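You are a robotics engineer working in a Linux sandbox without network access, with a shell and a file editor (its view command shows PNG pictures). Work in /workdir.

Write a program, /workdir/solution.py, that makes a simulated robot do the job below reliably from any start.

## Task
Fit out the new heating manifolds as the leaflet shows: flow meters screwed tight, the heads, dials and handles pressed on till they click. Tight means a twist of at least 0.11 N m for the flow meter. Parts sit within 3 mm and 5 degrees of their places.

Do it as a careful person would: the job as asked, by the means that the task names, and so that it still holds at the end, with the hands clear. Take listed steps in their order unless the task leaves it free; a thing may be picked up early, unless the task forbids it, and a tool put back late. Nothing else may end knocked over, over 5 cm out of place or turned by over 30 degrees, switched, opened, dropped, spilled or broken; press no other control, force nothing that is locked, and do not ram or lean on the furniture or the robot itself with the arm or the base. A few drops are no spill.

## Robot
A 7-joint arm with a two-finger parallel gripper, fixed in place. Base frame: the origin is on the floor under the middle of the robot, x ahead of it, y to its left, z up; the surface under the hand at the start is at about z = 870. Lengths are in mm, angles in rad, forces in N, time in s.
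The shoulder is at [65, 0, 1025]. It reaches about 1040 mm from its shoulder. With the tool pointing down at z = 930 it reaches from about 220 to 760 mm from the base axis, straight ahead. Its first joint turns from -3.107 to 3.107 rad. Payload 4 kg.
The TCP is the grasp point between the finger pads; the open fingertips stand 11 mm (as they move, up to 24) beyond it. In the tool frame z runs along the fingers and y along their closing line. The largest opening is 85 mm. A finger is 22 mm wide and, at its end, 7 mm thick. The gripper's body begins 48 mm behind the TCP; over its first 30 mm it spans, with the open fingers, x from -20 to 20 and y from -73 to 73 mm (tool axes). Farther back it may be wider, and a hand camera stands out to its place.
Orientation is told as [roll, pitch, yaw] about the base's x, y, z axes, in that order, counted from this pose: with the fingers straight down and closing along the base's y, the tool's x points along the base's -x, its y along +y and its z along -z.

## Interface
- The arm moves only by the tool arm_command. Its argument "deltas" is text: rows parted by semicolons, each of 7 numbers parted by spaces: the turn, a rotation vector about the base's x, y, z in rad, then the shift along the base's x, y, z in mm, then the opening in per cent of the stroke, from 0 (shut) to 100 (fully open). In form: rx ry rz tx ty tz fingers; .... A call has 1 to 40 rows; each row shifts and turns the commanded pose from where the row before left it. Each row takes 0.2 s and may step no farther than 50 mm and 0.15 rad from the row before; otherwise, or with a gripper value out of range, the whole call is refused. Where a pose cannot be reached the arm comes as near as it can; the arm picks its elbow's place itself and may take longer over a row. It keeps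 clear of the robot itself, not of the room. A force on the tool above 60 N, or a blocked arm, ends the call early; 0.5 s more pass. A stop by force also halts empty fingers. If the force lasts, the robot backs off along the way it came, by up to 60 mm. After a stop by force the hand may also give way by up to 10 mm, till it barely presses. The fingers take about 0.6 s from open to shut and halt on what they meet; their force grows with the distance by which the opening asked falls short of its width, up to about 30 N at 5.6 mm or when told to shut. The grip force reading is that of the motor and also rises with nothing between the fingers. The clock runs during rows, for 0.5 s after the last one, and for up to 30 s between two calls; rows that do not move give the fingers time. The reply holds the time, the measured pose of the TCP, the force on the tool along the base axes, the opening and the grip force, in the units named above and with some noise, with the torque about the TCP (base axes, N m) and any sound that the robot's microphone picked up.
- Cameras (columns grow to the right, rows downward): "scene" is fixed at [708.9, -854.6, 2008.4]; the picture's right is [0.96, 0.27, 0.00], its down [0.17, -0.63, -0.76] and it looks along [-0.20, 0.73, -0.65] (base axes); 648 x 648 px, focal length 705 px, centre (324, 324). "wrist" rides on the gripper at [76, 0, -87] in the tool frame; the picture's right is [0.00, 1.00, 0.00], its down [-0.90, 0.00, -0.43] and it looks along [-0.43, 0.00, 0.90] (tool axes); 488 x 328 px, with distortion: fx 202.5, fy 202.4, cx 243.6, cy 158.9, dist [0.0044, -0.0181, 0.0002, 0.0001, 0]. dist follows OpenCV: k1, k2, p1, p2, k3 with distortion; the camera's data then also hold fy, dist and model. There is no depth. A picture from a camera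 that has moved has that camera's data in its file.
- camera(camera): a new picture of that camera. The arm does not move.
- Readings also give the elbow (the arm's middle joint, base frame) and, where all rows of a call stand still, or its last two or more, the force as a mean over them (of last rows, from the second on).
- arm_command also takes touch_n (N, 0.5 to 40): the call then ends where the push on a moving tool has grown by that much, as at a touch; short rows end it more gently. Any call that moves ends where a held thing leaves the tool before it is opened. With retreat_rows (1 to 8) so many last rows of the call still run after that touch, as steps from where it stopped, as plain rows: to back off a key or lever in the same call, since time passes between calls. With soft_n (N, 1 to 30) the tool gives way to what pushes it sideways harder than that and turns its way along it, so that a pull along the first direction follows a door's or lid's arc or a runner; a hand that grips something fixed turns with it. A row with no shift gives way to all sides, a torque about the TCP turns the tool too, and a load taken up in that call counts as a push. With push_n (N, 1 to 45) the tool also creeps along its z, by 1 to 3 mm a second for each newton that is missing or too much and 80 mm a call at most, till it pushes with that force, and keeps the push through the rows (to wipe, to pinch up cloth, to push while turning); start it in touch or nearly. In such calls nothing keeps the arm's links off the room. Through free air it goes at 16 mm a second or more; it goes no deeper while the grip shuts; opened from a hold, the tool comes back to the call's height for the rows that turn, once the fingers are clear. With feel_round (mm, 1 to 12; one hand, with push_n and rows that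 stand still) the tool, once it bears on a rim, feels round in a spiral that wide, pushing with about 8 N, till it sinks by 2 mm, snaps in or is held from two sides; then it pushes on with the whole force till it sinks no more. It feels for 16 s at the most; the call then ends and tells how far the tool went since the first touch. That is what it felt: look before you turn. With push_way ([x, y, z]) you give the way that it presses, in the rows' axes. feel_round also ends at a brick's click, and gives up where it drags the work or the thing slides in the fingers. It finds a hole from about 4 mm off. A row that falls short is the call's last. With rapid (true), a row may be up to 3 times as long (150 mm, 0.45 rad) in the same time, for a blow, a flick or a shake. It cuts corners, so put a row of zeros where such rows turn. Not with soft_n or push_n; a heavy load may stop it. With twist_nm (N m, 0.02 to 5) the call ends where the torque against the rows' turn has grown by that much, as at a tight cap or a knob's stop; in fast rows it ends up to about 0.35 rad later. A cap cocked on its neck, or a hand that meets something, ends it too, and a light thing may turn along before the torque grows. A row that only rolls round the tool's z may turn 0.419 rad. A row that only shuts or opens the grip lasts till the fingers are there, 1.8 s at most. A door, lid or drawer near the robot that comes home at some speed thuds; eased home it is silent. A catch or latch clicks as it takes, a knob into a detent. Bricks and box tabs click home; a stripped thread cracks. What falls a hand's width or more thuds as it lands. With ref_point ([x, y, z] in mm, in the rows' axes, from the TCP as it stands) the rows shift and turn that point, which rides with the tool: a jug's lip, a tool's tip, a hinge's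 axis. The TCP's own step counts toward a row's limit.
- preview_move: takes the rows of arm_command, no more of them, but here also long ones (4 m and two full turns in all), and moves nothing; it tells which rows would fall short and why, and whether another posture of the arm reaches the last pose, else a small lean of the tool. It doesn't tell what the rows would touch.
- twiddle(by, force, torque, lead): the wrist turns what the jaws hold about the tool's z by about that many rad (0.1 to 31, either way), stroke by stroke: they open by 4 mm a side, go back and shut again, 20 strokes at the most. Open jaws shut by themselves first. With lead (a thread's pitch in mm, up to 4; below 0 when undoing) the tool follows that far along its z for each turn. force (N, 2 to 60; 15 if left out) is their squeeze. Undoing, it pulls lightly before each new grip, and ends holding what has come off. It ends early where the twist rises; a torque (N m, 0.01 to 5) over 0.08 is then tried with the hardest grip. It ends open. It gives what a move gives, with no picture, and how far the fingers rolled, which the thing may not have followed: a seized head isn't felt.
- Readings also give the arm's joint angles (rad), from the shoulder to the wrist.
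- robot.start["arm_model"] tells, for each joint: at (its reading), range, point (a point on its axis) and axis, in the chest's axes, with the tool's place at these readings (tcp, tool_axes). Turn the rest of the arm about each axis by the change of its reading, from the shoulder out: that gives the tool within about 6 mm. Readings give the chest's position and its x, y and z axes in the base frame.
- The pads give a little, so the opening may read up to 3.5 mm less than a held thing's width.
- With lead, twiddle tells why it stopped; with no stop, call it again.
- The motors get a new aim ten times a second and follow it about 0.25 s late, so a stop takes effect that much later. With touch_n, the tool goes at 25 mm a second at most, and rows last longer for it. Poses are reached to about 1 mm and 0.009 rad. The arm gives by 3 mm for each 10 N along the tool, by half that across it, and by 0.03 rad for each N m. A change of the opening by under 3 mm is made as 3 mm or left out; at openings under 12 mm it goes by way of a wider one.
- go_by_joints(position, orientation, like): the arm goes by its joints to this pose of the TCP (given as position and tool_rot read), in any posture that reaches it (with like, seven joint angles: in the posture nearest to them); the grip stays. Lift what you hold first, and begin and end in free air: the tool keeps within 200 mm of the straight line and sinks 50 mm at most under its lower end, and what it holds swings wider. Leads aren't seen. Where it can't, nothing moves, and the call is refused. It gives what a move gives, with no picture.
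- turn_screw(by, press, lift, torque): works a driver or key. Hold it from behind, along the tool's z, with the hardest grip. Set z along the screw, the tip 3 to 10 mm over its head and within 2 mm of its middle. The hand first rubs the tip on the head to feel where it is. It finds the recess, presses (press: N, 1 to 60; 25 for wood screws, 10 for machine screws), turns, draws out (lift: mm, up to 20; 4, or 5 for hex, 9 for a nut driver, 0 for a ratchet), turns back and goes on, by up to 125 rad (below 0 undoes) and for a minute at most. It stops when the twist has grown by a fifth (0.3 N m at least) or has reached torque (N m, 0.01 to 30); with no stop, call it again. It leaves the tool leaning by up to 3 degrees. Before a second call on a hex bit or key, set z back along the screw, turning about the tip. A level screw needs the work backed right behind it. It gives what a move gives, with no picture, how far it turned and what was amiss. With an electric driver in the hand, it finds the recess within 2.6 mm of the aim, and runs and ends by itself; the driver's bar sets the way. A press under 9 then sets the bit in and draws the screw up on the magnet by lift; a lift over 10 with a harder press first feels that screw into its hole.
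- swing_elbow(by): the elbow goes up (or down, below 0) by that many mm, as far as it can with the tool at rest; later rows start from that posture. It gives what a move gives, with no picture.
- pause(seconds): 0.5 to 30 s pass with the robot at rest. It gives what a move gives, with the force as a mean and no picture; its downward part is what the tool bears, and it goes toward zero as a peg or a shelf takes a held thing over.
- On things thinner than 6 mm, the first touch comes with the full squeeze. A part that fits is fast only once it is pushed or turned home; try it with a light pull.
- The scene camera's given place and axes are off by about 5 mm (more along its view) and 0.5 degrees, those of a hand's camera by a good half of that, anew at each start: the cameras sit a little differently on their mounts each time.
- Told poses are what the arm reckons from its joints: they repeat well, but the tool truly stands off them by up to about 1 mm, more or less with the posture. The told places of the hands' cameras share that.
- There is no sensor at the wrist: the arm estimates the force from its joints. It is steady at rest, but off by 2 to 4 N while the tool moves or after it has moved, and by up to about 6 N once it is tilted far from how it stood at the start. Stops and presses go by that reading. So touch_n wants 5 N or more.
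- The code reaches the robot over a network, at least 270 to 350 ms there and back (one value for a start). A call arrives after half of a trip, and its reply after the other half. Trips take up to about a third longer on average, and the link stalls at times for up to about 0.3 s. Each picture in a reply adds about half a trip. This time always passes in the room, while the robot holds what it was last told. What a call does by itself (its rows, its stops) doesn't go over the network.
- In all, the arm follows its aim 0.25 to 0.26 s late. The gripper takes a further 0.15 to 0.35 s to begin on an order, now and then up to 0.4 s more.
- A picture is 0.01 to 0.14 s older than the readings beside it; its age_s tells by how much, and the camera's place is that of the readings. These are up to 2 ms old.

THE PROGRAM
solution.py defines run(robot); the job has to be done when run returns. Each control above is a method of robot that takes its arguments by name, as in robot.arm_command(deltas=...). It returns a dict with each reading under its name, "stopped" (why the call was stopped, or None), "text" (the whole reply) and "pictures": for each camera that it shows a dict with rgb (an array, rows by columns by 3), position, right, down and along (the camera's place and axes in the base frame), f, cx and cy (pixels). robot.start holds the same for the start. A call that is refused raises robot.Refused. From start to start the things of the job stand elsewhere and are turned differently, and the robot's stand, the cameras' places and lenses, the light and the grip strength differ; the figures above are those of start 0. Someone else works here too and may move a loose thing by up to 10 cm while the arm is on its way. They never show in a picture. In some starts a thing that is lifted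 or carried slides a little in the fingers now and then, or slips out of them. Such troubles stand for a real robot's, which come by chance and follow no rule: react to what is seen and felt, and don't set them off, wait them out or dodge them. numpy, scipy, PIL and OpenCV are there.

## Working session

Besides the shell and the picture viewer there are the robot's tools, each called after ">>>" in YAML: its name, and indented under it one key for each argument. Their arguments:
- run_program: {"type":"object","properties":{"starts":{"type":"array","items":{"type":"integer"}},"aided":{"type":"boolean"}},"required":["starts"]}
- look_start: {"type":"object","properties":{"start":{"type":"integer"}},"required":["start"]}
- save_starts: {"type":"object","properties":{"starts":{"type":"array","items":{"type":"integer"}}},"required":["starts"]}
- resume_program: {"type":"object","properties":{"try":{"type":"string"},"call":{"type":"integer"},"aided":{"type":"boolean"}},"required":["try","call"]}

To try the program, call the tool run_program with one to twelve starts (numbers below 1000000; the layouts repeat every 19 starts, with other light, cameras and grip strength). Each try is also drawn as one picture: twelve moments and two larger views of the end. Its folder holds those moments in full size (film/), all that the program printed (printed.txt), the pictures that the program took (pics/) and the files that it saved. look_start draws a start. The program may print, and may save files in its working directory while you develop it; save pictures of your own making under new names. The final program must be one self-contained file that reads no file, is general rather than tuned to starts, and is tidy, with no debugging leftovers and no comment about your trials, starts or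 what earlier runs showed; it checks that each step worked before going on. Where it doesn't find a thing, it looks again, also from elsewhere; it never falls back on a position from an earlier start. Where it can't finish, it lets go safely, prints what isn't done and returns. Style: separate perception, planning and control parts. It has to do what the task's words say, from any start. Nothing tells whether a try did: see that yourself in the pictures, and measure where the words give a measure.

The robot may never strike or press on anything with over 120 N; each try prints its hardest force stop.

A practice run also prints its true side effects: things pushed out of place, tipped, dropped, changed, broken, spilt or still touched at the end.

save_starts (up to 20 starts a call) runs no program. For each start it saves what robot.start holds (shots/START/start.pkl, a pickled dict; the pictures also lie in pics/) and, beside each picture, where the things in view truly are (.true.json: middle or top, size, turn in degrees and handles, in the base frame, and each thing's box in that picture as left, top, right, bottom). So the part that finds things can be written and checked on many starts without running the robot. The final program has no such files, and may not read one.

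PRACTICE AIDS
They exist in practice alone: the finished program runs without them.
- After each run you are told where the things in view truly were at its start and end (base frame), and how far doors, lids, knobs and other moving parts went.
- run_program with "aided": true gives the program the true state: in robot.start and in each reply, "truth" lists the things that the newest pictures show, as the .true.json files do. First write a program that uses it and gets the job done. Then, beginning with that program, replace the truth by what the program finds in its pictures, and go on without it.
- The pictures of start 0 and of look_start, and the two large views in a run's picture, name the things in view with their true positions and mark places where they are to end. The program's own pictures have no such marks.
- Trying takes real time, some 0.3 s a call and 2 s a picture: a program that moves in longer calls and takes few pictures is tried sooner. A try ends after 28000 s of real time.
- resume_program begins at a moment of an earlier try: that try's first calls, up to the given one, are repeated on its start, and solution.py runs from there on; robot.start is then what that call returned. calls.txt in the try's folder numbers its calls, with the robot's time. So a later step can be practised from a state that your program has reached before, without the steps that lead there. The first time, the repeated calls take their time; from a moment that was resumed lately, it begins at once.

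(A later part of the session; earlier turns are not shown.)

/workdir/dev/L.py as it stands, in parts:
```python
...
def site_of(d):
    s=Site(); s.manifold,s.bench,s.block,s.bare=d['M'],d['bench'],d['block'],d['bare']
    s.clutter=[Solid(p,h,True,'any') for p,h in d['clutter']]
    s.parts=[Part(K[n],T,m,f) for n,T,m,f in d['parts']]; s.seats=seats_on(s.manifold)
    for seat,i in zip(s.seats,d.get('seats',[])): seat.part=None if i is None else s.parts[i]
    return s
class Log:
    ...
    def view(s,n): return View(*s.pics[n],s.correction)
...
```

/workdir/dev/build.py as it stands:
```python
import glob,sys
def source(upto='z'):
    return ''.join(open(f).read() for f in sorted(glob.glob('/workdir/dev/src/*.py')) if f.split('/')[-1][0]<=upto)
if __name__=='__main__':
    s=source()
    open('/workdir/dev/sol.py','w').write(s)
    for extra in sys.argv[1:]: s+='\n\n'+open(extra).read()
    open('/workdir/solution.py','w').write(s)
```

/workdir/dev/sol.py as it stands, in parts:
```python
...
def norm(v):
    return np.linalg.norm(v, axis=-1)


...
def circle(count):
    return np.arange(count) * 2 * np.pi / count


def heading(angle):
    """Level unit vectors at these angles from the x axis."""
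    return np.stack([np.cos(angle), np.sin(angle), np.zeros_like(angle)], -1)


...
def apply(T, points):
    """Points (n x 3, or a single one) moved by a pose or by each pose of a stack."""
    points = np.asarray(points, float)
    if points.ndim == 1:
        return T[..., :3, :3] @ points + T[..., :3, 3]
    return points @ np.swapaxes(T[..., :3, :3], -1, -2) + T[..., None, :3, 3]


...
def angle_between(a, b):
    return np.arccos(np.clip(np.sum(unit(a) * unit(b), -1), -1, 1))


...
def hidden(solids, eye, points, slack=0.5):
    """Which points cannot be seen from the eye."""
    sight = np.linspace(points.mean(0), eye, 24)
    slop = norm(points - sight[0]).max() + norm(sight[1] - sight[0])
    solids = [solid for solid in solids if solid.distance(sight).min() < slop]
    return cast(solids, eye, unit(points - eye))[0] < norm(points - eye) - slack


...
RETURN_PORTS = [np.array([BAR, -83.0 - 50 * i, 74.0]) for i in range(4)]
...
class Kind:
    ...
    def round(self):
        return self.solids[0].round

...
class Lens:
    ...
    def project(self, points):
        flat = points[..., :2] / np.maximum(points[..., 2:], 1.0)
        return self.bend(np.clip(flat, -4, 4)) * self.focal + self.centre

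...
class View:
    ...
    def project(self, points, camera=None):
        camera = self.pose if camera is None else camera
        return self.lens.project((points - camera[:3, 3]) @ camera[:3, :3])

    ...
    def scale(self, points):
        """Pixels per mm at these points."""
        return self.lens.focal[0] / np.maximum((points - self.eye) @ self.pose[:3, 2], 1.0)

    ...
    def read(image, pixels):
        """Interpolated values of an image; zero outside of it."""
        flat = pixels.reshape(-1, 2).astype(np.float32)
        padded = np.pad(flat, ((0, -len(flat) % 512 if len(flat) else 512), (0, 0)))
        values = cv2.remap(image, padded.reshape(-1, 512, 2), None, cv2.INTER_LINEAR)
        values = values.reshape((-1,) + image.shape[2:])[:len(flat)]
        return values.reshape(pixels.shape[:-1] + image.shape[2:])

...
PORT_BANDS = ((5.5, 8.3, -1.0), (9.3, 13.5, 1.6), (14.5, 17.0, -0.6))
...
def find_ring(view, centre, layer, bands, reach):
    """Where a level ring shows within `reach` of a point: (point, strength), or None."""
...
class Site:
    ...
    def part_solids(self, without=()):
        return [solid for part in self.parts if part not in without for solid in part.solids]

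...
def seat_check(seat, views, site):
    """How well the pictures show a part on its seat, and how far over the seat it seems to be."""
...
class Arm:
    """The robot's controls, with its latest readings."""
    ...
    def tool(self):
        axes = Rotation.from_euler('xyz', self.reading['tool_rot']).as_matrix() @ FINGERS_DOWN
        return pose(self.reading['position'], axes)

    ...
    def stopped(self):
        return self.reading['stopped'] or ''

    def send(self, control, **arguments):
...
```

>>> resume_program:
  try: "014_start9"
  call: 276

```text
start 9: the program ran to its end; ended at 628 s after 6 calls; force stops 0; side effects: heat head is still touched; picture: runs/015_start9/film.png
truly, at the start (base frame, mm): valve insert middle [547.0, 174.0, 888.0], turned -163.0 degrees; valve insert middle [615.0, 22.0, 888.0], turned 69.0 degrees; valve insert middle [552.0, 107.0, 888.0], turned -85.0 degrees; valve insert middle [529.0, 289.0, 888.0], turned 96.0 degrees; flow meter middle [454.0, 441.0, 883.0], turned -34.0 degrees; valve head middle [419.0, -433.0, 890.0], turned 58.0 degrees; flow meter middle [544.0, 1.0, 883.0], turned -29.0 degrees; valve head middle [452.0, -344.0, 890.0], turned 157.0 degrees; flow meter middle [575.0, 380.0, 883.0], turned 130.0 degrees; valve head middle [653.0, -163.0, 890.0], turned -37.0 degrees; flow meter middle [541.0, -51.0, 883.0], turned 49.0 degrees; valve head middle [642.0, -422.0, 890.0], turned 8.0 degrees; dial thermometer middle [655.0, 159.0, 886.0], turned 54.0 degrees; wing handle middle [603.0, -289.0, 878.0], turned -18.0 degrees; dial thermometer middle [402.0, 304.0, 895.0], turned 107.0 degrees; wing handle middle [520.0, -249.0, 878.0], turned 82.0 degrees
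truly, at the end (base frame, mm): valve insert middle [476.0, -110.0, 947.0], turned 99.0 degrees; valve insert middle [476.0, -60.0, 947.0], turned -103.0 degrees; valve insert middle [476.0, -160.0, 947.0], turned 86.0 degrees; flow meter middle [454.0, 441.0, 883.0], turned -34.0 degrees; flow meter middle [591.0, -99.0, 883.0], turned -174.0 degrees; valve head middle [452.0, -344.0, 890.0], turned 157.0 degrees; flow meter middle [575.0, 380.0, 883.0], turned 130.0 degrees; valve head middle [653.0, -163.0, 890.0], turned -37.0 degrees; flow meter middle [359.0, 239.0, 916.0], turned 147.0 degrees; valve head middle [476.0, -10.0, 964.0], turned 139.0 degrees; dial thermometer middle [655.0, 159.0, 886.0], turned 54.0 degrees; dial thermometer middle [402.0, 304.0, 895.0], turned 107.0 degrees; wing handle middle [373.0, -566.0, 884.0], turned 105.0 degrees; coach screws drawer middle [796.0, 54.0, 981.0], slid to 0.0 (shut 0.0, open 160.0); jointing biscuit middle [756.0, -82.0, 1130.0], turned -88.0 degrees; washers drawer middle [796.0, -82.0, 981.0], slid to 0.0 (shut 0.0, open 160.0)
truly, parts that move: coach screws drawer slides from 0 (shut) to 160 (open) mm: 0 at the start, 0 to 0 on the way, 0 at the end; washers drawer slides from 0 (shut) to 160 (open) mm: 0 at the start, 0 to 0 on the way, 0 at the end
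start [475.6  -9.7 985.8] [0.003 0.004] [0.5, 0.4, 1.4] None None stopped in row 16: the force on the tool changed b
10 [475.5 -10.  984.9] [0.005 0.009] [-1.6, 2.5, 8.9] [-1.45, 2.34, 7.99] None 
14 [475.7 -10.  984.2] [0.007 0.009] [-3.3, 2.4, 14.6] [-2.93, 2.42, 12.98] None 
17 [475.8  -9.7 983.1] [0.007 0.007] [-3.9, 2.8, 16.1] [-3.67, 2.59, 15.42] None 
20 [475.6  -9.8 982.5] [0.007 0.007] [-4.5, 2.1, 19.6] [-4.47, 2.3, 19.08] None 
22 [475.6  -9.8 982.1] [0.007 0.007] [-5.1, 2.0, 21.4] [-4.95, 2.18, 21.04] None 
24 [475.7  -9.5 978.4] [0.007 0.004] [-4.3, 1.0, 23.2] [-3.94, 0.96, 21.42] snap
```

```bash
cd /workdir/dev && cat > xa.py <<'E'
def run(robot):
    arm = Arm(robot); arm.asked = 0; here = arm.tool[:3, 3]
    def p(tag):
        t = robot.camera(camera='wrist')['truth']; t = min([x for x in t if 'centre' in x], key=lambda x: norm(here - x['centre']))
        print(tag, arm.tool[2, 3].round(1), arm.reading.get('fingers rolled'), arm.reading.get('strokes'), arm.reading['time'], arm.reading.get('heard'), arm.stopped[:40], t['centre'], t.get('yaw'), t.get('turned'))
    p('start')
    for by, f in ((6, .16), (6, .16), (4, .16), (1.5, .1), (1.5, .1), (3, .1), (3, .13), (3, .16), (3, .2), (3, .25), (3, .32), (3, .4), (3, .55), (3, .8)):
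        arm.send('twiddle', by=by, force=20, torque=f, lead=1.5); p((by, f))
        if arm.sounds: break
E
python build.py xa.py
```

```text
(no output)
```

>>> resume_program:
  try: "014_start9"
  call: 483
  aided: true

```text
start 9: the program ran to its end; ended at 1301 s after 29 calls; force stops 0; side effects: none; picture: runs/016_start9/film.png
truly, at the start (base frame, mm): valve insert middle [547.0, 174.0, 888.0], turned -163.0 degrees; valve insert middle [615.0, 22.0, 888.0], turned 69.0 degrees; valve insert middle [552.0, 107.0, 888.0], turned -85.0 degrees; valve insert middle [529.0, 289.0, 888.0], turned 96.0 degrees; flow meter middle [454.0, 441.0, 883.0], turned -34.0 degrees; valve head middle [419.0, -433.0, 890.0], turned 58.0 degrees; flow meter middle [544.0, 1.0, 883.0], turned -29.0 degrees; valve head middle [452.0, -344.0, 890.0], turned 157.0 degrees; flow meter middle [575.0, 380.0, 883.0], turned 130.0 degrees; valve head middle [653.0, -163.0, 890.0], turned -37.0 degrees; flow meter middle [541.0, -51.0, 883.0], turned 49.0 degrees; valve head middle [642.0, -422.0, 890.0], turned 8.0 degrees; dial thermometer middle [655.0, 159.0, 886.0], turned 54.0 degrees; wing handle middle [603.0, -289.0, 878.0], turned -18.0 degrees; dial thermometer middle [402.0, 304.0, 895.0], turned 107.0 degrees; wing handle middle [520.0, -249.0, 878.0], turned 82.0 degrees
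truly, at the end (base frame, mm): flow meter middle [454.0, 441.0, 883.0], turned -34.0 degrees; valve head middle [476.0, -110.0, 964.0], turned -35.0 degrees; flow meter middle [591.0, -99.0, 883.0], turned -174.0 degrees; valve head middle [476.0, -60.0, 964.0], turned -178.0 degrees; flow meter middle [575.0, 380.0, 883.0], turned 130.0 degrees; flow meter middle [392.0, 15.0, 967.0], turned 33.0 degrees; valve head middle [475.0, -10.0, 972.0], turned 139.0 degrees; dial thermometer middle [655.0, 159.0, 886.0], turned 54.0 degrees; wing handle middle [603.0, -289.0, 878.0], turned -18.0 degrees; dial thermometer middle [402.0, 304.0, 895.0], turned 107.0 degrees; wing handle middle [373.0, -566.0, 884.0], turned 105.0 degrees; jointing biscuit middle [756.0, -82.0, 1130.0], turned -88.0 degrees; coach screws drawer middle [796.0, 54.0, 981.0], slid to 0.0 (shut 0.0, open 160.0); brackets drawer middle [796.0, 54.0, 1063.0], slid to 0.0 (shut 0.0, open 160.0); blue packer drawer middle [796.0, 54.0, 899.0], slid to 0.0 (shut 0.0, open 160.0); washers drawer middle [796.0, -82.0, 981.0], slid to 0.0 (shut 0.0, open 160.0)
truly, parts that move: coach screws drawer slides from 0 (shut) to 160 (open) mm: 0 at the start, 0 to 0 on the way, 0 at the end; washers drawer slides from 0 (shut) to 160 (open) mm: 0 at the start, 0 to 0 on the way, 0 at the end; brackets drawer slides from 0 (shut) to 160 (open) mm: 0 at the start, 0 to 0 on the way, 0 at the end; mending drawer slides from 0 (shut) to 160 (open) mm: 0 at the start, 0 to 0 on the way, 0 at the end; mirror plates drawer slides from 0 (shut) to 160 (open) mm: 0 at the start, 0 to 0 on the way, 0 at the end; top bolts drawer slides from 0 (shut) to 160 (open) mm: 0 at the start, 0 to 0 on the way, 0 at the end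; wedges drawer slides from 0 (shut) to 160 (open) mm: 0 at the start, 0 to 0 on the way, 0 at the end; blocks drawer slides from 0 (shut) to 160 (open) mm: 0 at the start, 0 to 0 on the way, 0 at the end
start 983.8 None None 1062.1 None stopped in row 15: the force on the tool [392.0, 15.0, 972.0] 33.0 None
(6, 0.16) 982.5 6.004 3 1085.0 None  [392.0, 15.0, 970.0] 49.0 None
(6, 0.16) 980.7 6.004 4 1117.9 None  [392.0, 15.0, 969.0] 65.0 None
(4, 0.16) 979.7 3.997 3 1138.9 None  [392.0, 15.0, 968.0] -164.0 None
(1.5, 0.1) 979.4 1.501 2 1147.0 None  [392.0, 15.0, 967.0] 110.0 None
(1.5, 0.1) 978.7 0.733 2 1168.6 None the twist at the wrist rose to the torqu [392.0, 15.0, 967.0] 48.0 None
(3, 0.1) 978.9 0.017 2 1181.0 None the twist at the wrist rose to the torqu [392.0, 15.0, 967.0] 45.0 None
(3, 0.13) 979.0 0.017 2 1193.8 None the twist at the wrist rose to the torqu [392.0, 15.0, 967.0] 42.0 None
(3, 0.16) 979.2 0.035 2 1205.9 None the twist at the wrist rose to the torqu [392.0, 15.0, 967.0] 36.0 None
(3, 0.2) 979.7 0.035 2 1218.9 None the twist at the wrist rose to the torqu [392.0, 15.0, 967.0] 34.0 None
(3, 0.25) 979.8 0.035 2 1232.0 None the twist at the wrist rose to the torqu [392.0, 15.0, 967.0] 33.0 None
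(3, 0.32) 979.8 0.035 2 1245.1 None the twist at the wrist rose to the torqu [392.0, 15.0, 967.0] 33.0 None
(3, 0.4) 980.1 0.122 2 1258.3 None the twist at the wrist rose to the torqu [392.0, 15.0, 967.0] 35.0 None
(3, 0.55) 980.7 0.297 2 1279.3 None the twist at the wrist rose to the torqu [392.0, 15.0, 967.0] 35.0 None
(3, 0.8) 981.1 3.002 3 1300.4 None  [392.0, 15.0, 967.0] 33.0 None
```

```bash
cd /workdir/dev && export OMP_NUM_THREADS=1 && python build.py && cat > t8.py <<'E'
from L import *
E={0:[],1:[]}
for tag in ('14_2','14_4','14_9'):
    L=Log(tag)
    for n in L.pics:
        if n<=L.sites[0][0] or n>330: continue
        site=L.site(n); nxt=[x for x in L.sites if x[0]>=n][0]
        if nxt[0]==n: site=site_of(nxt[2])
        v=L.view(n)
        if v.opening>18 and v.opening<24: continue
        ev=None
        for i in range(4):
            seat=site.seats[i]
            if site.seats[4+i].part: continue
            port=apply(site.manifold,RETURN_PORTS[i])
            if v.scale(port)<.55 or angle_between(v.eye-port,Z)>.9: continue
            rim=port+heading(circle(12))*17
            if v.read(v.open_sight,v.project(rim)).min()<1: continue
            if hidden(site.part_solids([seat.part]),v.eye,rim).any(): continue
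            h=find_ring(v,port,'gleam',PORT_BANDS,3)
            c=seat_check(seat,[v],site)
            E[int(seat.part is not None)].append((h[1] if h else 0,c[0] if c else 0,c[1] if c else 0,c[2][1] if c else 0,angle_between(v.eye-port,Z)))
for k in E:
    a=np.array(E[k]); print(k,len(a)); print(np.percentile(a,[0,5,25,50,75,95,100],axis=0).round(2))
E
python t8.py; grep -h " seat " ../runs/014_start[24]/trace.txt | grep -v None | awk '{print $4,$5,$6,$8}' | sort -n | tr '\n' ';'
```

```text
0 31
[[ 0.64  0.06 -5.88 -0.68  0.04]
 [ 0.77  0.08 -4.08 -0.64  0.15]
 [ 1.3   0.15 -2.23 -0.39  0.38]
 [ 1.46  0.24 -0.97 -0.31  0.62]
 [ 1.62  0.3   0.23 -0.22  0.75]
 [ 1.85  0.45  1.65 -0.16  0.87]
 [ 1.98  0.51  2.46 -0.14  0.88]]
1 37
[[ 0.    0.02 -0.93 -0.95  0.11]
 [ 0.    0.02 -0.88 -0.95  0.16]
 [ 0.    0.15 -0.56 -0.77  0.41]
 [ 0.39  0.67 -0.03 -0.1   0.45]
 [ 0.56  0.77  0.6   0.02  0.68]
 [ 0.85  0.83  1.59  0.13  0.83]
 [ 0.92  0.85  1.82  0.18  0.84]]
0 [0.65, 0.79, -0.19,;0 [0.85, -0.75, 0.1,;1 [0.68, 0.6, 0.01,;1 [0.82, -0.68, 0.05,;2 [0.8, -0.69, 0.05,;2 [0.82, -0.22, 0.16,;3 [0.82, -0.68, 0.07,;3 [0.83, 0.35, -0.02,;4 [0.82, -0.01, 0.46,;4 [0.83, -0.17, 0.43,;4 [0.83, -0.68, 0.48,;4 [0.84, -1.27, 0.43,;5 [0.76, -0.54, 0.3,;5 [0.87, -0.85, 0.44,;5 [0.88, -0.27, 0.45,;5 [0.88, -0.97, 0.5,;6 [0.78, -0.5, 0.3,;6 [0.85, -0.69, 0.52,;6 [0.85, 1.55, 0.42,;6 [0.9, 1.25, 0.47,;7 [0.77, -0.51, 0.31,;7 [0.78, -1.67, 0.53,;7 [0.79, -1.64, 0.51,;7 [0.83, -0.82, 0.56,;8 [0.84, -0.23, 0.66,;8 [0.84, 0.32, 0.65,;8 [0.89, 1.04, 0.7,;8 [0.94, -0.25, 0.66,;9 [0.89, 1.25, 0.8,;9 [0.9, -0.11, 0.71,;9 [0.9, 0.89, 0.71,;9 [0.91, 0.17, 0.76,;10 [0.85, 0.91, 0.69,;10 [0.91, 0.56, 0.8,;10 [0.92, 0.49, 0.74,;10 [0.93, 0.63, 0.69,;11 [0.81, 0.21, 0.67,;11 [0.84, 0.41, 0.6,;11 [0.89, -0.1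, 0.57,;11 [0.89, 0.33, 0.69,;12 [0.92, 1.22, 0.35,;12 [0.94, 0.73, 0.56,;12 [0.94, 0.91, 0.58,;12 [0.94, 1.82, 0.66,;13 [0.9, 0.79, 0.63,;13 [0.93, 0.74, 0.55,;13 [0.93, 1.57, 0.68,;13 [0.94, 1.65, 0.61,;14 [0.77, -1.25, 0.71,;14 [0.79, -0.96, 0.72,;14 [0.86, -0.96, 0.75,;14 [0.88, -0.0, 0.69,;15 [0.8, 0.08, 0.7,;15 [0.81, -2.16, 0.65,;15 [0.85, -0.2, 0.9,;15 [0.88, -0.58, 0.91,;
```

```bash
cd /workdir; wc -l dev/src/*.py; ls dev
```

```text
   291 dev/src/a_geometry.py
   262 dev/src/b_models.py
   176 dev/src/c_view.py
   265 dev/src/d_site.py
   335 dev/src/e_parts.py
   201 dev/src/g_motion.py
   323 dev/src/h_grasp.py
   162 dev/src/j_arm.py
   447 dev/src/k_skills.py
  2462 total
L.py
a.png
b.png
base.py
build.py
c5.npy
cal1.py
col.py
collect.py
data.py
ed.py
found.pkl
found_all.pkl
i1.py
i2.py
i3.py
i4.py
i5.py
i6.py
leaf0.png
m1.py
mont.py
o1.py
o2.py
o3.py
o4.py
rec.py
s1.py
s10.py
s11.py
s12.py
s13.py
s14.py
s15.py
s2.py
s3.py
s4.py
s5.py
s6.py
s7.py
s8.py
s9.py
sc0.png
sc12.png
sc16.png
sc4.png
sc8.png
sites.pkl
sol.py
src
t1.py
t2.py
t3.py
t4.py
t5.py
t6.py
t7.py
t8.py
v.py
x1.py
xa.py
```

```bash
cd /workdir/dev; cat src/j_arm.py src/k_skills.py
```

```text
# =============================================================================
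# Control: the arm
# =============================================================================

class Trouble(Exception):
    """A step did not work out; the job may go on in another way."""


class Refusal(Trouble):
    """The robot did not take an order."""


class Slip(Trouble):
    """The held part has left the fingers."""


class Miss(Trouble):
    """The held part did not go on its seat."""


FINGERS_DOWN = np.diag([-1.0, 1.0, -1.0])


class Arm:
    """The robot's controls, with its latest readings."""

    def __init__(self, robot):
        self.robot = robot
        self.reading = robot.start
        self.asked = STROKE
        self.correction = np.eye(4)
        self.holding = False
        self.sounds = ''

    @property
    def tool(self):
        axes = Rotation.from_euler('xyz', self.reading['tool_rot']).as_matrix() @ FINGERS_DOWN
        return pose(self.reading['position'], axes)

    @property
    def joints(self):
        return np.array(self.reading['joint angles'], float)

    @property
    def opening(self):
        return float(np.clip(self.reading['grip_width'], 0, STROKE))

    @property
    def force(self):
        return np.array(self.reading.get('mean force', self.reading['ft_force']), float)

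    @property
    def stopped(self):
        return self.reading['stopped'] or ''

    def send(self, control, **arguments):
        try:
            self.reading = getattr(self.robot, control)(**arguments)
        except self.robot.Refused as refusal:
            raise Refusal(f'{control} was refused: {refusal}') from refusal
        self.sounds += str(self.reading.get('heard') or '')
        if self.holding and ('left the tool' in self.stopped or self.opening < 3):
            self.holding = False
            raise Slip('the part slipped out of the fingers')

    def rows(self, steps, **options):
        """Runs rows of (turn, shift) with the opening last asked."""
        text = ';'.join(' '.join(f'{value:.5f}' for value in (*step, self.asked / STROKE * 100))
                        for step in steps)
        self.send('arm_command', deltas=text, **options)

    def glide(self, *goals, step=30.0, **options):
        """Takes the tool in straight lines through these poses, by at most `step` for each row."""
        changes = [np.r_[turn_between(a, b), (b - a)[:3, 3]] for a, b in zip((self.tool, *goals), goals)]
        counts = np.array([max(norm(change[:3]) / 0.1, norm(change[3:]) / step, 1) for change in changes])
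        counts = np.ceil(counts * min(1, (40 - len(goals)) / counts.sum())).astype(int)
        self.rows([change / count for change, count in zip(changes, counts) for _ in range(count)],
                  **options)

    def shift(self, offset, **options):
        self.glide(shifted(self.tool, offset), **options)

    def hold(self, count, **options):
        self.rows([np.zeros(6)] * count, **options)

    def set_opening(self, opening):
        self.asked = float(np.clip(opening, 0, STROKE))
        self.hold(2)

    def swing(self, tool, joints):
        """Takes the arm by its joints to a posture, in which the tool has this pose."""
        angles = Rotation.from_matrix(tool[:3, :3] @ FINGERS_DOWN).as_euler('xyz')
        self.send('go_by_joints', position=tool[:3, 3].tolist(), orientation=angles.tolist(),
                  like=joints.tolist())

    def look(self):
        picture = self.robot.camera(camera='wrist')['pictures']['wrist']
        return View(picture, self.tool, self.opening, self.correction)

    def look_from_afar(self):
        return View(self.robot.camera(camera='scene')['pictures']['scene'])


class Pilot:
    """Takes the arm through free air."""

    def __init__(self, arm, router):
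        self.arm, self.router, self.kinematics = arm, router, router.kinematics
        self.cargo = None

    @property
    def points(self):
        """What rides with the tool."""
        return hand_points(round(self.arm.asked), True)[0] if self.cargo is None else self.cargo

    def rise(self):
        goal = self.router.aloft(self.arm.tool, self.points)
        if goal[2, 3] > self.arm.tool[2, 3]:
            self.arm.glide(goal)

    def travel(self, posture):
        """Takes the arm to a posture."""
        self.rise()
        route = self.router.route(self.arm.joints, posture, self.points)
        if route is None:
            raise Trouble('no way through the air')
        for goal in route:
            try:
                self.swing(goal, 1.1)
            except Refusal:
                self.swing(goal, 0.35)

    def swing(self, goal, stride):
        start = self.arm.joints
        count = int(np.abs(goal - start).max() / stride) + 1
        for joints in np.linspace(start, goal, count + 1)[1:]:
            self.arm.swing(self.kinematics.forward(joints)[0], joints)
            if self.arm.stopped:
                raise Trouble(f'the arm was stopped: {self.arm.stopped}')

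    def approach(self, posture, path, opening=None):
        """Goes to the head of a path, and along it to the pose close by its end."""
        if opening is not None:
            self.arm.set_opening(opening)
        self.travel(posture)
        self.arm.glide(path[0], path[1])
        if self.arm.stopped or norm((self.arm.tool - path[1])[:3, 3]) > 6:
            raise Trouble('the hand did not get there')

    def view(self, target, distance, side=Z, upward=None, blockers=()):
        """Takes a picture of a point, or returns None if there is no place to take it from."""
        self.rise()
        postures = self.router.outlooks(target, distance, self.arm.joints, self.points, side, upward, blockers)
        for posture in itertools.islice(postures, 0, 20, 4):
            try:
                self.travel(posture)
                return self.arm.look()
            except Trouble:
                continue
        return None


# =============================================================================
# Control: looking round, taking, setting down and fastening
# =============================================================================

class Lookout:
    """Moves the hand's camera about and keeps the site up to date."""

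    # Target in the manifolds' frame, distance, the camera's side, and the picture's upward way.
    MANIFOLD_VIEWS = [((0, -170, 60), 190, Z, -Y), ((0, -110, 60), 200, Z + 0.6 * X, Y),
                      ((0, 20, 50), 190, Z, X), ((0, 210, 20), 210, Z + 0.5 * X, -Y),
                      ((0, 230, 20), 220, Z, Y)]
    SEAT_VIEWS = [((0, y, 90), 190, Z + 0.7 * side * X, -side * X)
                  for y, side in ((30, -1), (-150, -1), (-150, 1), (30, 1))]

    def __init__(self, pilot, site):
        self.pilot, self.arm, self.site = pilot, pilot.arm, site
        self.sweeps = 0

    def views_of(self, frame_pose, outlooks):
        axes = frame_pose[:3, :3]
        views = [self.pilot.view(apply(frame_pose, target), distance, axes @ side, axes @ upward)
                 for target, distance, side, upward in outlooks]
        return [view for view in views if view]

    def find_manifolds(self):
        """Finds the manifolds from afar and makes sure of them from above. Returns that picture."""
        site, shoulder = self.site, self.pilot.kinematics.shoulder
        for _ in range(2):
            for _, guess in spot_manifold([self.arm.look_from_afar()]):
                if guess[:3, 0] @ (guess[:3, 3] - shoulder) > 0:
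                    site.place(guess)
                    views = self.views_of(guess, [((0, -100, 40), 300, Z, X)])
                    if views and self.settle(views, manifold_landmarks(), guess, 60)[0] > 7:
                        return views
        raise Trouble('the manifolds were not found')

    @staticmethod
    def settle(views, landmarks, guess, span):
        yaws = yaw_of(guess) + np.arange(-8, 9) * 0.025
        return search_layers(views, landmarks, guess[:2, 3], span, yaws, 2)[0]

    def measure_fixtures(self):
        """Finds the manifolds and the block, and how the camera sits. Returns the pictures."""
        site, views = self.site, self.find_manifolds()
        site.place(self.settle(views, manifold_landmarks(), site.manifold, 60)[1])
        for aside in (0, 25, -25):
            views += self.views_of(site.manifold @ pose((aside, aside, 0)), self.MANIFOLD_VIEWS)
            manifold = self.settle(views, manifold_landmarks(), site.manifold, 20)[1]
            block = self.settle(views, block_landmarks(), manifold @ pose((0, 165, 0)), 110)[1]
            places, correction, counts = calibrate(views, [manifold, block], [MANIFOLD_RINGS, BLOCK_RINGS])
            if min(counts) >= 8:
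                site.place(places[0])
                site.block, self.arm.correction = places[1], correction
                return views
        raise Trouble('the manifolds and the block could not be measured')

    def set_up(self):
        """Measures the manifolds, the block and the bench, and finds the parts."""
        site, views = self.site, self.measure_fixtures()
        for view in views:
            view.layers.clear()
        views += self.sweep()
        site.bench = find_bench(views, site.manifold)
        site.clutter = find_clutter(views, site)
        review(views, site)
        site.bare = find_bare(views, site)

    def sweep(self):
        """Pictures along the bench, in turn over its front and its back; anew from other places."""
        self.sweeps += 1
        ends = 550 + 50 * (self.sweeps // 2 % 3)
        return self.views_of(self.site.bench, [
            (((40, 280)[(i + self.sweeps) % 2], y, 0), 280, Z, Y * np.sign(y))
            for i, y in enumerate(np.linspace(ends, -ends, 10))])

    def search(self, kind):
        """Looks for a missing part into the nooks of the manifolds, and then all along the bench."""
        aside = Z + 0.25 * heading(2.4 * self.sweeps)
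        nooks = [((0, y, 30), 210, aside, X) for y in (-240, -140, -40, 70)]
        review(self.views_of(self.site.manifold, nooks), self.site)
        if kind in self.site.missing():
            review(self.sweep(), self.site)

    def look_round(self, point, kind):
        """Looks for a part that has gone astray near a point, from one side after another."""
        spot, views = point * (1, 1, 0) + Z * (self.site.floor(point) + 20), []
        for distance, lean in ((220, 0 * X), (260, 0.4 * Y), (260, -0.4 * Y), (300, -0.3 * X)):
            view = self.pilot.view(spot, distance, Z + self.site.manifold[:3, :3] @ lean)
            if view:
                views.append(view)
                review(views, self.site)
            if kind not in self.site.missing():
                return

    def inspect(self, part):
        """Looks closely at a part, and returns the pictures."""
        view = self.pilot.view(part.middle, 165, blockers=self.site.scenery([part]))
        if view is None:
            return []
        review([view], self.site)
        return [view]

    def check_seats(self, seats, views):
        """Gives up the seats on which the pictures show no part."""
        for seat in seats:
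            seat_check(seat, views, self.site)

    def check_all_seats(self):
        self.check_seats(self.site.seats, self.views_of(self.site.manifold, self.SEAT_VIEWS))


class Hand:
    """Takes parts, sets them down and fastens them."""

    TOUCH = 7.0
    TIGHT = 0.16        # N m
    PITCH = 1.5

    def __init__(self, pilot, planner, site):
        self.pilot, self.arm, self.planner, self.site = pilot, pilot.arm, planner, site
        self.part = self.grip = None

    def hold(self, part, grip):
        """Notes what is in the fingers, and how."""
        self.part, self.grip = part, grip
        self.arm.holding = part is not None
        self.pilot.cargo = part and grip.cargo(part.kind)

    @property
    def attitude(self):
        """The pose of the held part."""
        return self.arm.tool @ inverse(self.grip.tool)

    def reach_for(self, part, pick, views):
        """Brings the open fingers round a part. Returns the pose aimed at, and the one to back off to."""
        arm, planned = self.arm, part.pose
        self.pilot.approach(pick.posture, pick.path, pick.opening)
        view = arm.look()
        seen = track(part, views + [view], self.site)
        if seen is None:
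            review([view], self.site)
            raise Trouble(f'the {part.kind.name} is not where it was')
        part.pose = seen
        near, tool = self.planner.adjusted(part, pick, seen @ inverse(planned))
        if tool is None:
            raise Trouble('the way in is not clear')
        arm.glide(near)
        if self.creep(tool, 5, self.TOUCH + 1) > 4:
            part.shunned.append(tool)
            arm.glide(near, step=10)
            raise Trouble('the fingers met something')
        if arm.stopped:
            arm.shift(unit((near - tool)[:3, 3]) * 1.5)
        return seen @ inverse(planned) @ pick.path[2], near

    def take(self, part, pick, views):
        """Picks a part up."""
        arm = self.arm
        aim, near = self.reach_for(part, pick, views)
        arm.set_opening(0)
        gripped = arm.tool
        if abs(arm.opening - pick.grip.width) < 4:
            offset = apply(inverse(aim), gripped[:3, 3]) * (1, 0, 1)
            self.site.parts.remove(part)
            self.hold(part, replace(pick.grip, tool=pick.grip.tool @ pose(offset)))
            if self.creep(shifted(gripped, pick.way_out * self.planner.STANDOFF), 5, 18) < 12:
                return
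            self.creep(gripped, 5, 18)
            self.site.parts.append(part)
            self.hold(None, None)
        part.shunned.append(aim)
        arm.set_opening(pick.opening)
        arm.glide(near, step=10)
        raise Trouble(f'the {part.kind.name} could not be lifted')

    def creep(self, tool, step, touch):
        """Goes toward a pose until something pushes back. Returns how much of the way is left."""
        self.arm.glide(tool, step=step, touch_n=touch)
        return norm((tool - self.arm.tool)[:3, 3])

    def check_hold(self):
        """Looks how the part sits in the fingers now."""
        arm, kind = self.arm, self.part.kind
        if abs(arm.opening - self.grip.width) > 4.5:
            raise Trouble(f'the {kind.name} has twisted in the fingers')
        expected = self.attitude
        seen, _ = fit_in_hand(kind, expected, arm.look(), self.site)
        if seen is not expected:
            self.hold(self.part, replace(self.grip, tool=inverse(seen) @ arm.tool))

    def carry(self, landing, seat):
        """Brings the held part close by where it is to go, which may change on the way."""
        for _ in range(3):
            self.pilot.approach(landing.posture, landing.path)
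            before = self.grip
            self.check_hold()
            if self.planner.still_lands(self.part, self.grip, before, landing):
                return landing
            landing = self.replan(seat)
        raise Trouble(f'the {self.part.kind.name} keeps shifting in the fingers')

    def replan(self, seat):
        rests = self.planner.rests(self.part, seat, self.attitude)
        landing = self.planner.landing(self.part, self.grip, rests, 60.0)
        if landing is None:
            raise Trouble(f'no place for the {self.part.kind.name}')
        return landing

    def lower(self, tool):
        """Lowers the tool gently to a pose, or a little beyond. Returns how far short it touched."""
        self.arm.glide(shifted(tool, Z * max(self.short_of(tool), 25)))
        for _ in range(3):
            before = self.short_of(tool)
            self.creep(shifted(tool, -Z * 4), 2.5, self.TOUCH)
            if self.short_of(tool) < 17 or before - self.short_of(tool) < 2:
                break
        return self.short_of(tool)

    def ease_off(self):
        """Takes the load off the tool after a push."""
        self.arm.shift(Z * 0.35 * max(self.arm.force[2], 0))

    def short_of(self, tool):
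        return self.arm.tool[2, 3] - tool[2, 3]

    def feel_in(self, force, reach=4):
        self.arm.hold(5, push_n=force, push_way=[0, 0, -1], feel_round=reach)

    def let_go(self, place):
        """Opens the fingers and draws them off the part, which is left in this pose."""
        arm, part, width = self.arm, self.part, max(self.grip.width, self.arm.opening)
        part.pose = place
        self.site.parts.append(part)
        self.hold(None, None)
        if arm.asked == 0:
            arm.set_opening(width + self.planner.RELEASE)
        arm.shift(self.planner.way_off(part, arm.tool, arm.asked), step=10)

    def set_down(self, landing):
        """Leaves the held part on the bench or in the block."""
        tool = landing.pose @ self.grip.tool
        if self.lower(tool) > 6 and landing.manner == 'hole':
            self.feel_in(10, 6)
        self.let_go(shifted(landing.pose, Z * self.short_of(tool)) if self.short_of(tool) > 6 else landing.pose)

    def put_aside(self):
        """Gets rid of the held part in a safe way, however it sits in the fingers."""
        try:
            landing = self.replan(None)
            self.pilot.approach(landing.posture, landing.path)
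            self.set_down(landing)
        except Slip:
            raise
        except Trouble:
            if self.part:
                drop = self.arm.tool[2, 3] - BENCH_LEVEL
                self.creep(shifted(self.arm.tool, -Z * drop), 5, self.TOUCH)
                self.let_go(self.attitude)

    def fit(self, landing):
        """Puts the held part on its seat, makes it fast and lets it go."""
        fasten = {INSERT: self.drop_in, METER: self.screw_in}.get(self.part.kind, self.press_on)
        for reach in (4, 8):
            tool = landing.pose @ self.grip.tool
            self.arm.sounds = ''
            if fasten(tool, reach) or self.holds_fast(tool):
                return self.let_go(landing.pose)
            before = self.grip
            self.check_hold()
            if not self.planner.still_lands(self.part, self.grip, before, landing):
                break
        raise Miss(f'the {self.part.kind.name} did not go on')

    def enter(self, tool, reach, force=10):
        """Lowers the part on to its seat, feeling for the way in if need be. Tells if it got in."""
        kind = self.part.kind
        halfway, touch = (kind.proud + kind.rim) / 2, self.lower(tool)
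        if touch > halfway:
            self.feel_in(force, reach)
        return self.short_of(tool) <= max(halfway, touch - 0.7 * (kind.rim - kind.proud))

    def drop_in(self, tool, reach):
        return self.enter(tool, reach)

    def press_on(self, tool, reach):
        """Presses the part on, harder if need be. Tells if it clicked."""
        self.enter(tool, reach, 20)
        for force, options in ((22, {}), (32, {'feel_round': reach})):
            self.arm.hold(8, push_n=force, push_way=[0, 0, -1], **options)
            if 'snap' in self.arm.sounds or 'click' in self.arm.sounds:
                self.ease_off()
                return True
        return False

    def screw_in(self, tool, reach):
        """Screws the meter in till it is tight. One that jams at the start is undone again."""
        arm, turned = self.arm, 0.0
        if not self.enter(tool, reach):
            return False
        arm.holding = False
        for angle in (22, 8):
            arm.send('twiddle', by=angle, force=20, torque=self.TIGHT, lead=self.PITCH)
            turned += abs(arm.reading['fingers rolled'])
            if arm.stopped:
                break
        arm.asked = arm.opening
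        if 'twist' in arm.stopped and turned > 12:
            return True
        if arm.stopped:
            arm.send('twiddle', by=-turned - 6, force=25, torque=3 * self.TIGHT, lead=-self.PITCH)
        arm.set_opening(0)
        self.hold(self.part, replace(self.grip, tool=inverse(self.part_on(tool)) @ arm.tool))
        return False

    def part_on(self, tool):
        """The pose of the part as it rests loosely on the seat for which the tool has this pose."""
        seat = shifted(tool @ inverse(self.grip.tool), Z * self.part.kind.proud)
        return pose(seat[:3, 3], self.attitude[:3, :3])

    def holds_fast(self, tool):
        """Lifts the part off its seat, unless it withstands that light pull. Tells if it did."""
        seated = self.part.kind.proud > 0 and self.short_of(tool) < 2.5
        self.ease_off()
        left = self.creep(shifted(self.arm.tool, Z * (35 - self.short_of(tool))), 2.5, 9 if seated else 20)
        return seated and left > 25


# =============================================================================
# The job
# =============================================================================

class Job:
    """Takes the steps of the leaflet in their order, and deals with what goes wrong."""

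    TRIES = 14      # picks for one seat

    def __init__(self, robot):
        self.arm, self.site = Arm(robot), Site()
        kinematics = Kinematics(robot.start)
        router = Router(kinematics, self.site)
        self.planner = Planner(kinematics, self.site, router)
        self.pilot = Pilot(self.arm, router)
        self.lookout = Lookout(self.pilot, self.site)
        self.hand = Hand(self.pilot, self.planner, self.site)

    def advance(self, part, seat):
        """Takes a part one step nearer to its seat or, with none, to a handier place."""
        views = self.lookout.inspect(part)
        if part not in self.site.parts:
            raise Trouble(f'the {part.kind.name} is not where it was')
        pick = self.planner.pick(part, seat)
        if pick is None:
            part.setbacks += 2
            raise Trouble(f'no grip on the {part.kind.name}')
        self.hand.take(part, pick, views)
        landing = self.hand.carry(pick.landing, seat)
        if landing.manner == 'fit':
            self.hand.fit(landing)
            self.site.fill(seat, part)
            self.lookout.check_seats([seat], [self.arm.look()])
        else:
            self.hand.set_down(landing)

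    def attempt(self, part, seat):
        try:
            self.advance(part, seat)
        except Trouble:
            part.setbacks += 1
            self.recover(part)

    def recover(self, part):
        """Frees the hand after a step went wrong, and finds out where the part has got to."""
        if self.arm.holding:
            with suppress(Trouble):
                self.hand.put_aside()
        spot = self.arm.tool[:3, 3] if self.hand.part else part.middle
        self.hand.hold(None, None)
        with suppress(Trouble):
            self.pilot.rise()
            if part.kind in self.site.missing():
                self.arm.set_opening(STROKE)
                self.arm.send('pause', seconds=2)
                self.lookout.look_round(spot, part.kind)

    def hemmed_in(self, part):
        """Whether a part will be hard to get at once the manifolds are partly fitted."""
        distance = PLATE.moved(self.site.manifold).distance(part.middle * (1, 1, 0) + Z * BENCH_LEVEL)
        return part.kind is not INSERT and distance < (45 if part.tilt > 0.3 else 5)

    def make_room(self):
        for _ in range(self.TRIES):
            parts = [part for part in self.site.loose if self.hemmed_in(part) and part.setbacks < 4]
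            if parts:
                self.attempt(min(parts, key=lambda part: part.setbacks), None)

    def fill(self, seat):
        searches = 0
        for _ in range(self.TRIES):
            parts = [part for part in self.site.loose if part.kind is seat.kind]
            if not seat.vacant or (not parts and searches == 3):
                return
            if parts:
                part = min(parts, key=lambda part: part.setbacks / 2 + 2 * (part.tilt > 0.3) - part.merit)
                self.attempt(part, seat)
            else:
                searches += 1
                self.lookout.search(seat.kind)

    def work(self):
        self.lookout.set_up()
        self.make_room()
        for _ in range(2):
            for seat in self.site.seats:
                self.fill(seat)
            self.lookout.check_all_seats()
            if not self.undone():
                return

    def undone(self):
        seats = self.site.seats or seats_on(np.eye(4))
        return [seat.kind.name for seat in seats if seat.part is None]

    def stand_back(self):
        """Leaves the hand empty, open and well clear of the work."""
        if self.arm.holding:
            with suppress(Trouble):
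                self.hand.put_aside()
        self.hand.hold(None, None)
        if self.site.bench is not None:
            with suppress(Trouble):
                self.pilot.rise()
                self.arm.shift(Z * 40, touch_n=15)
                self.arm.set_opening(STROKE)


def run(robot):
    job = Job(robot)
    try:
        job.work()
    except Trouble as trouble:
        print(f'Stopped: {trouble}.')
    finally:
        job.stand_back()
        undone = job.undone()
        print('Not fitted: ' + ', '.join(undone) + '.' if undone else 'All parts are fitted.')
```

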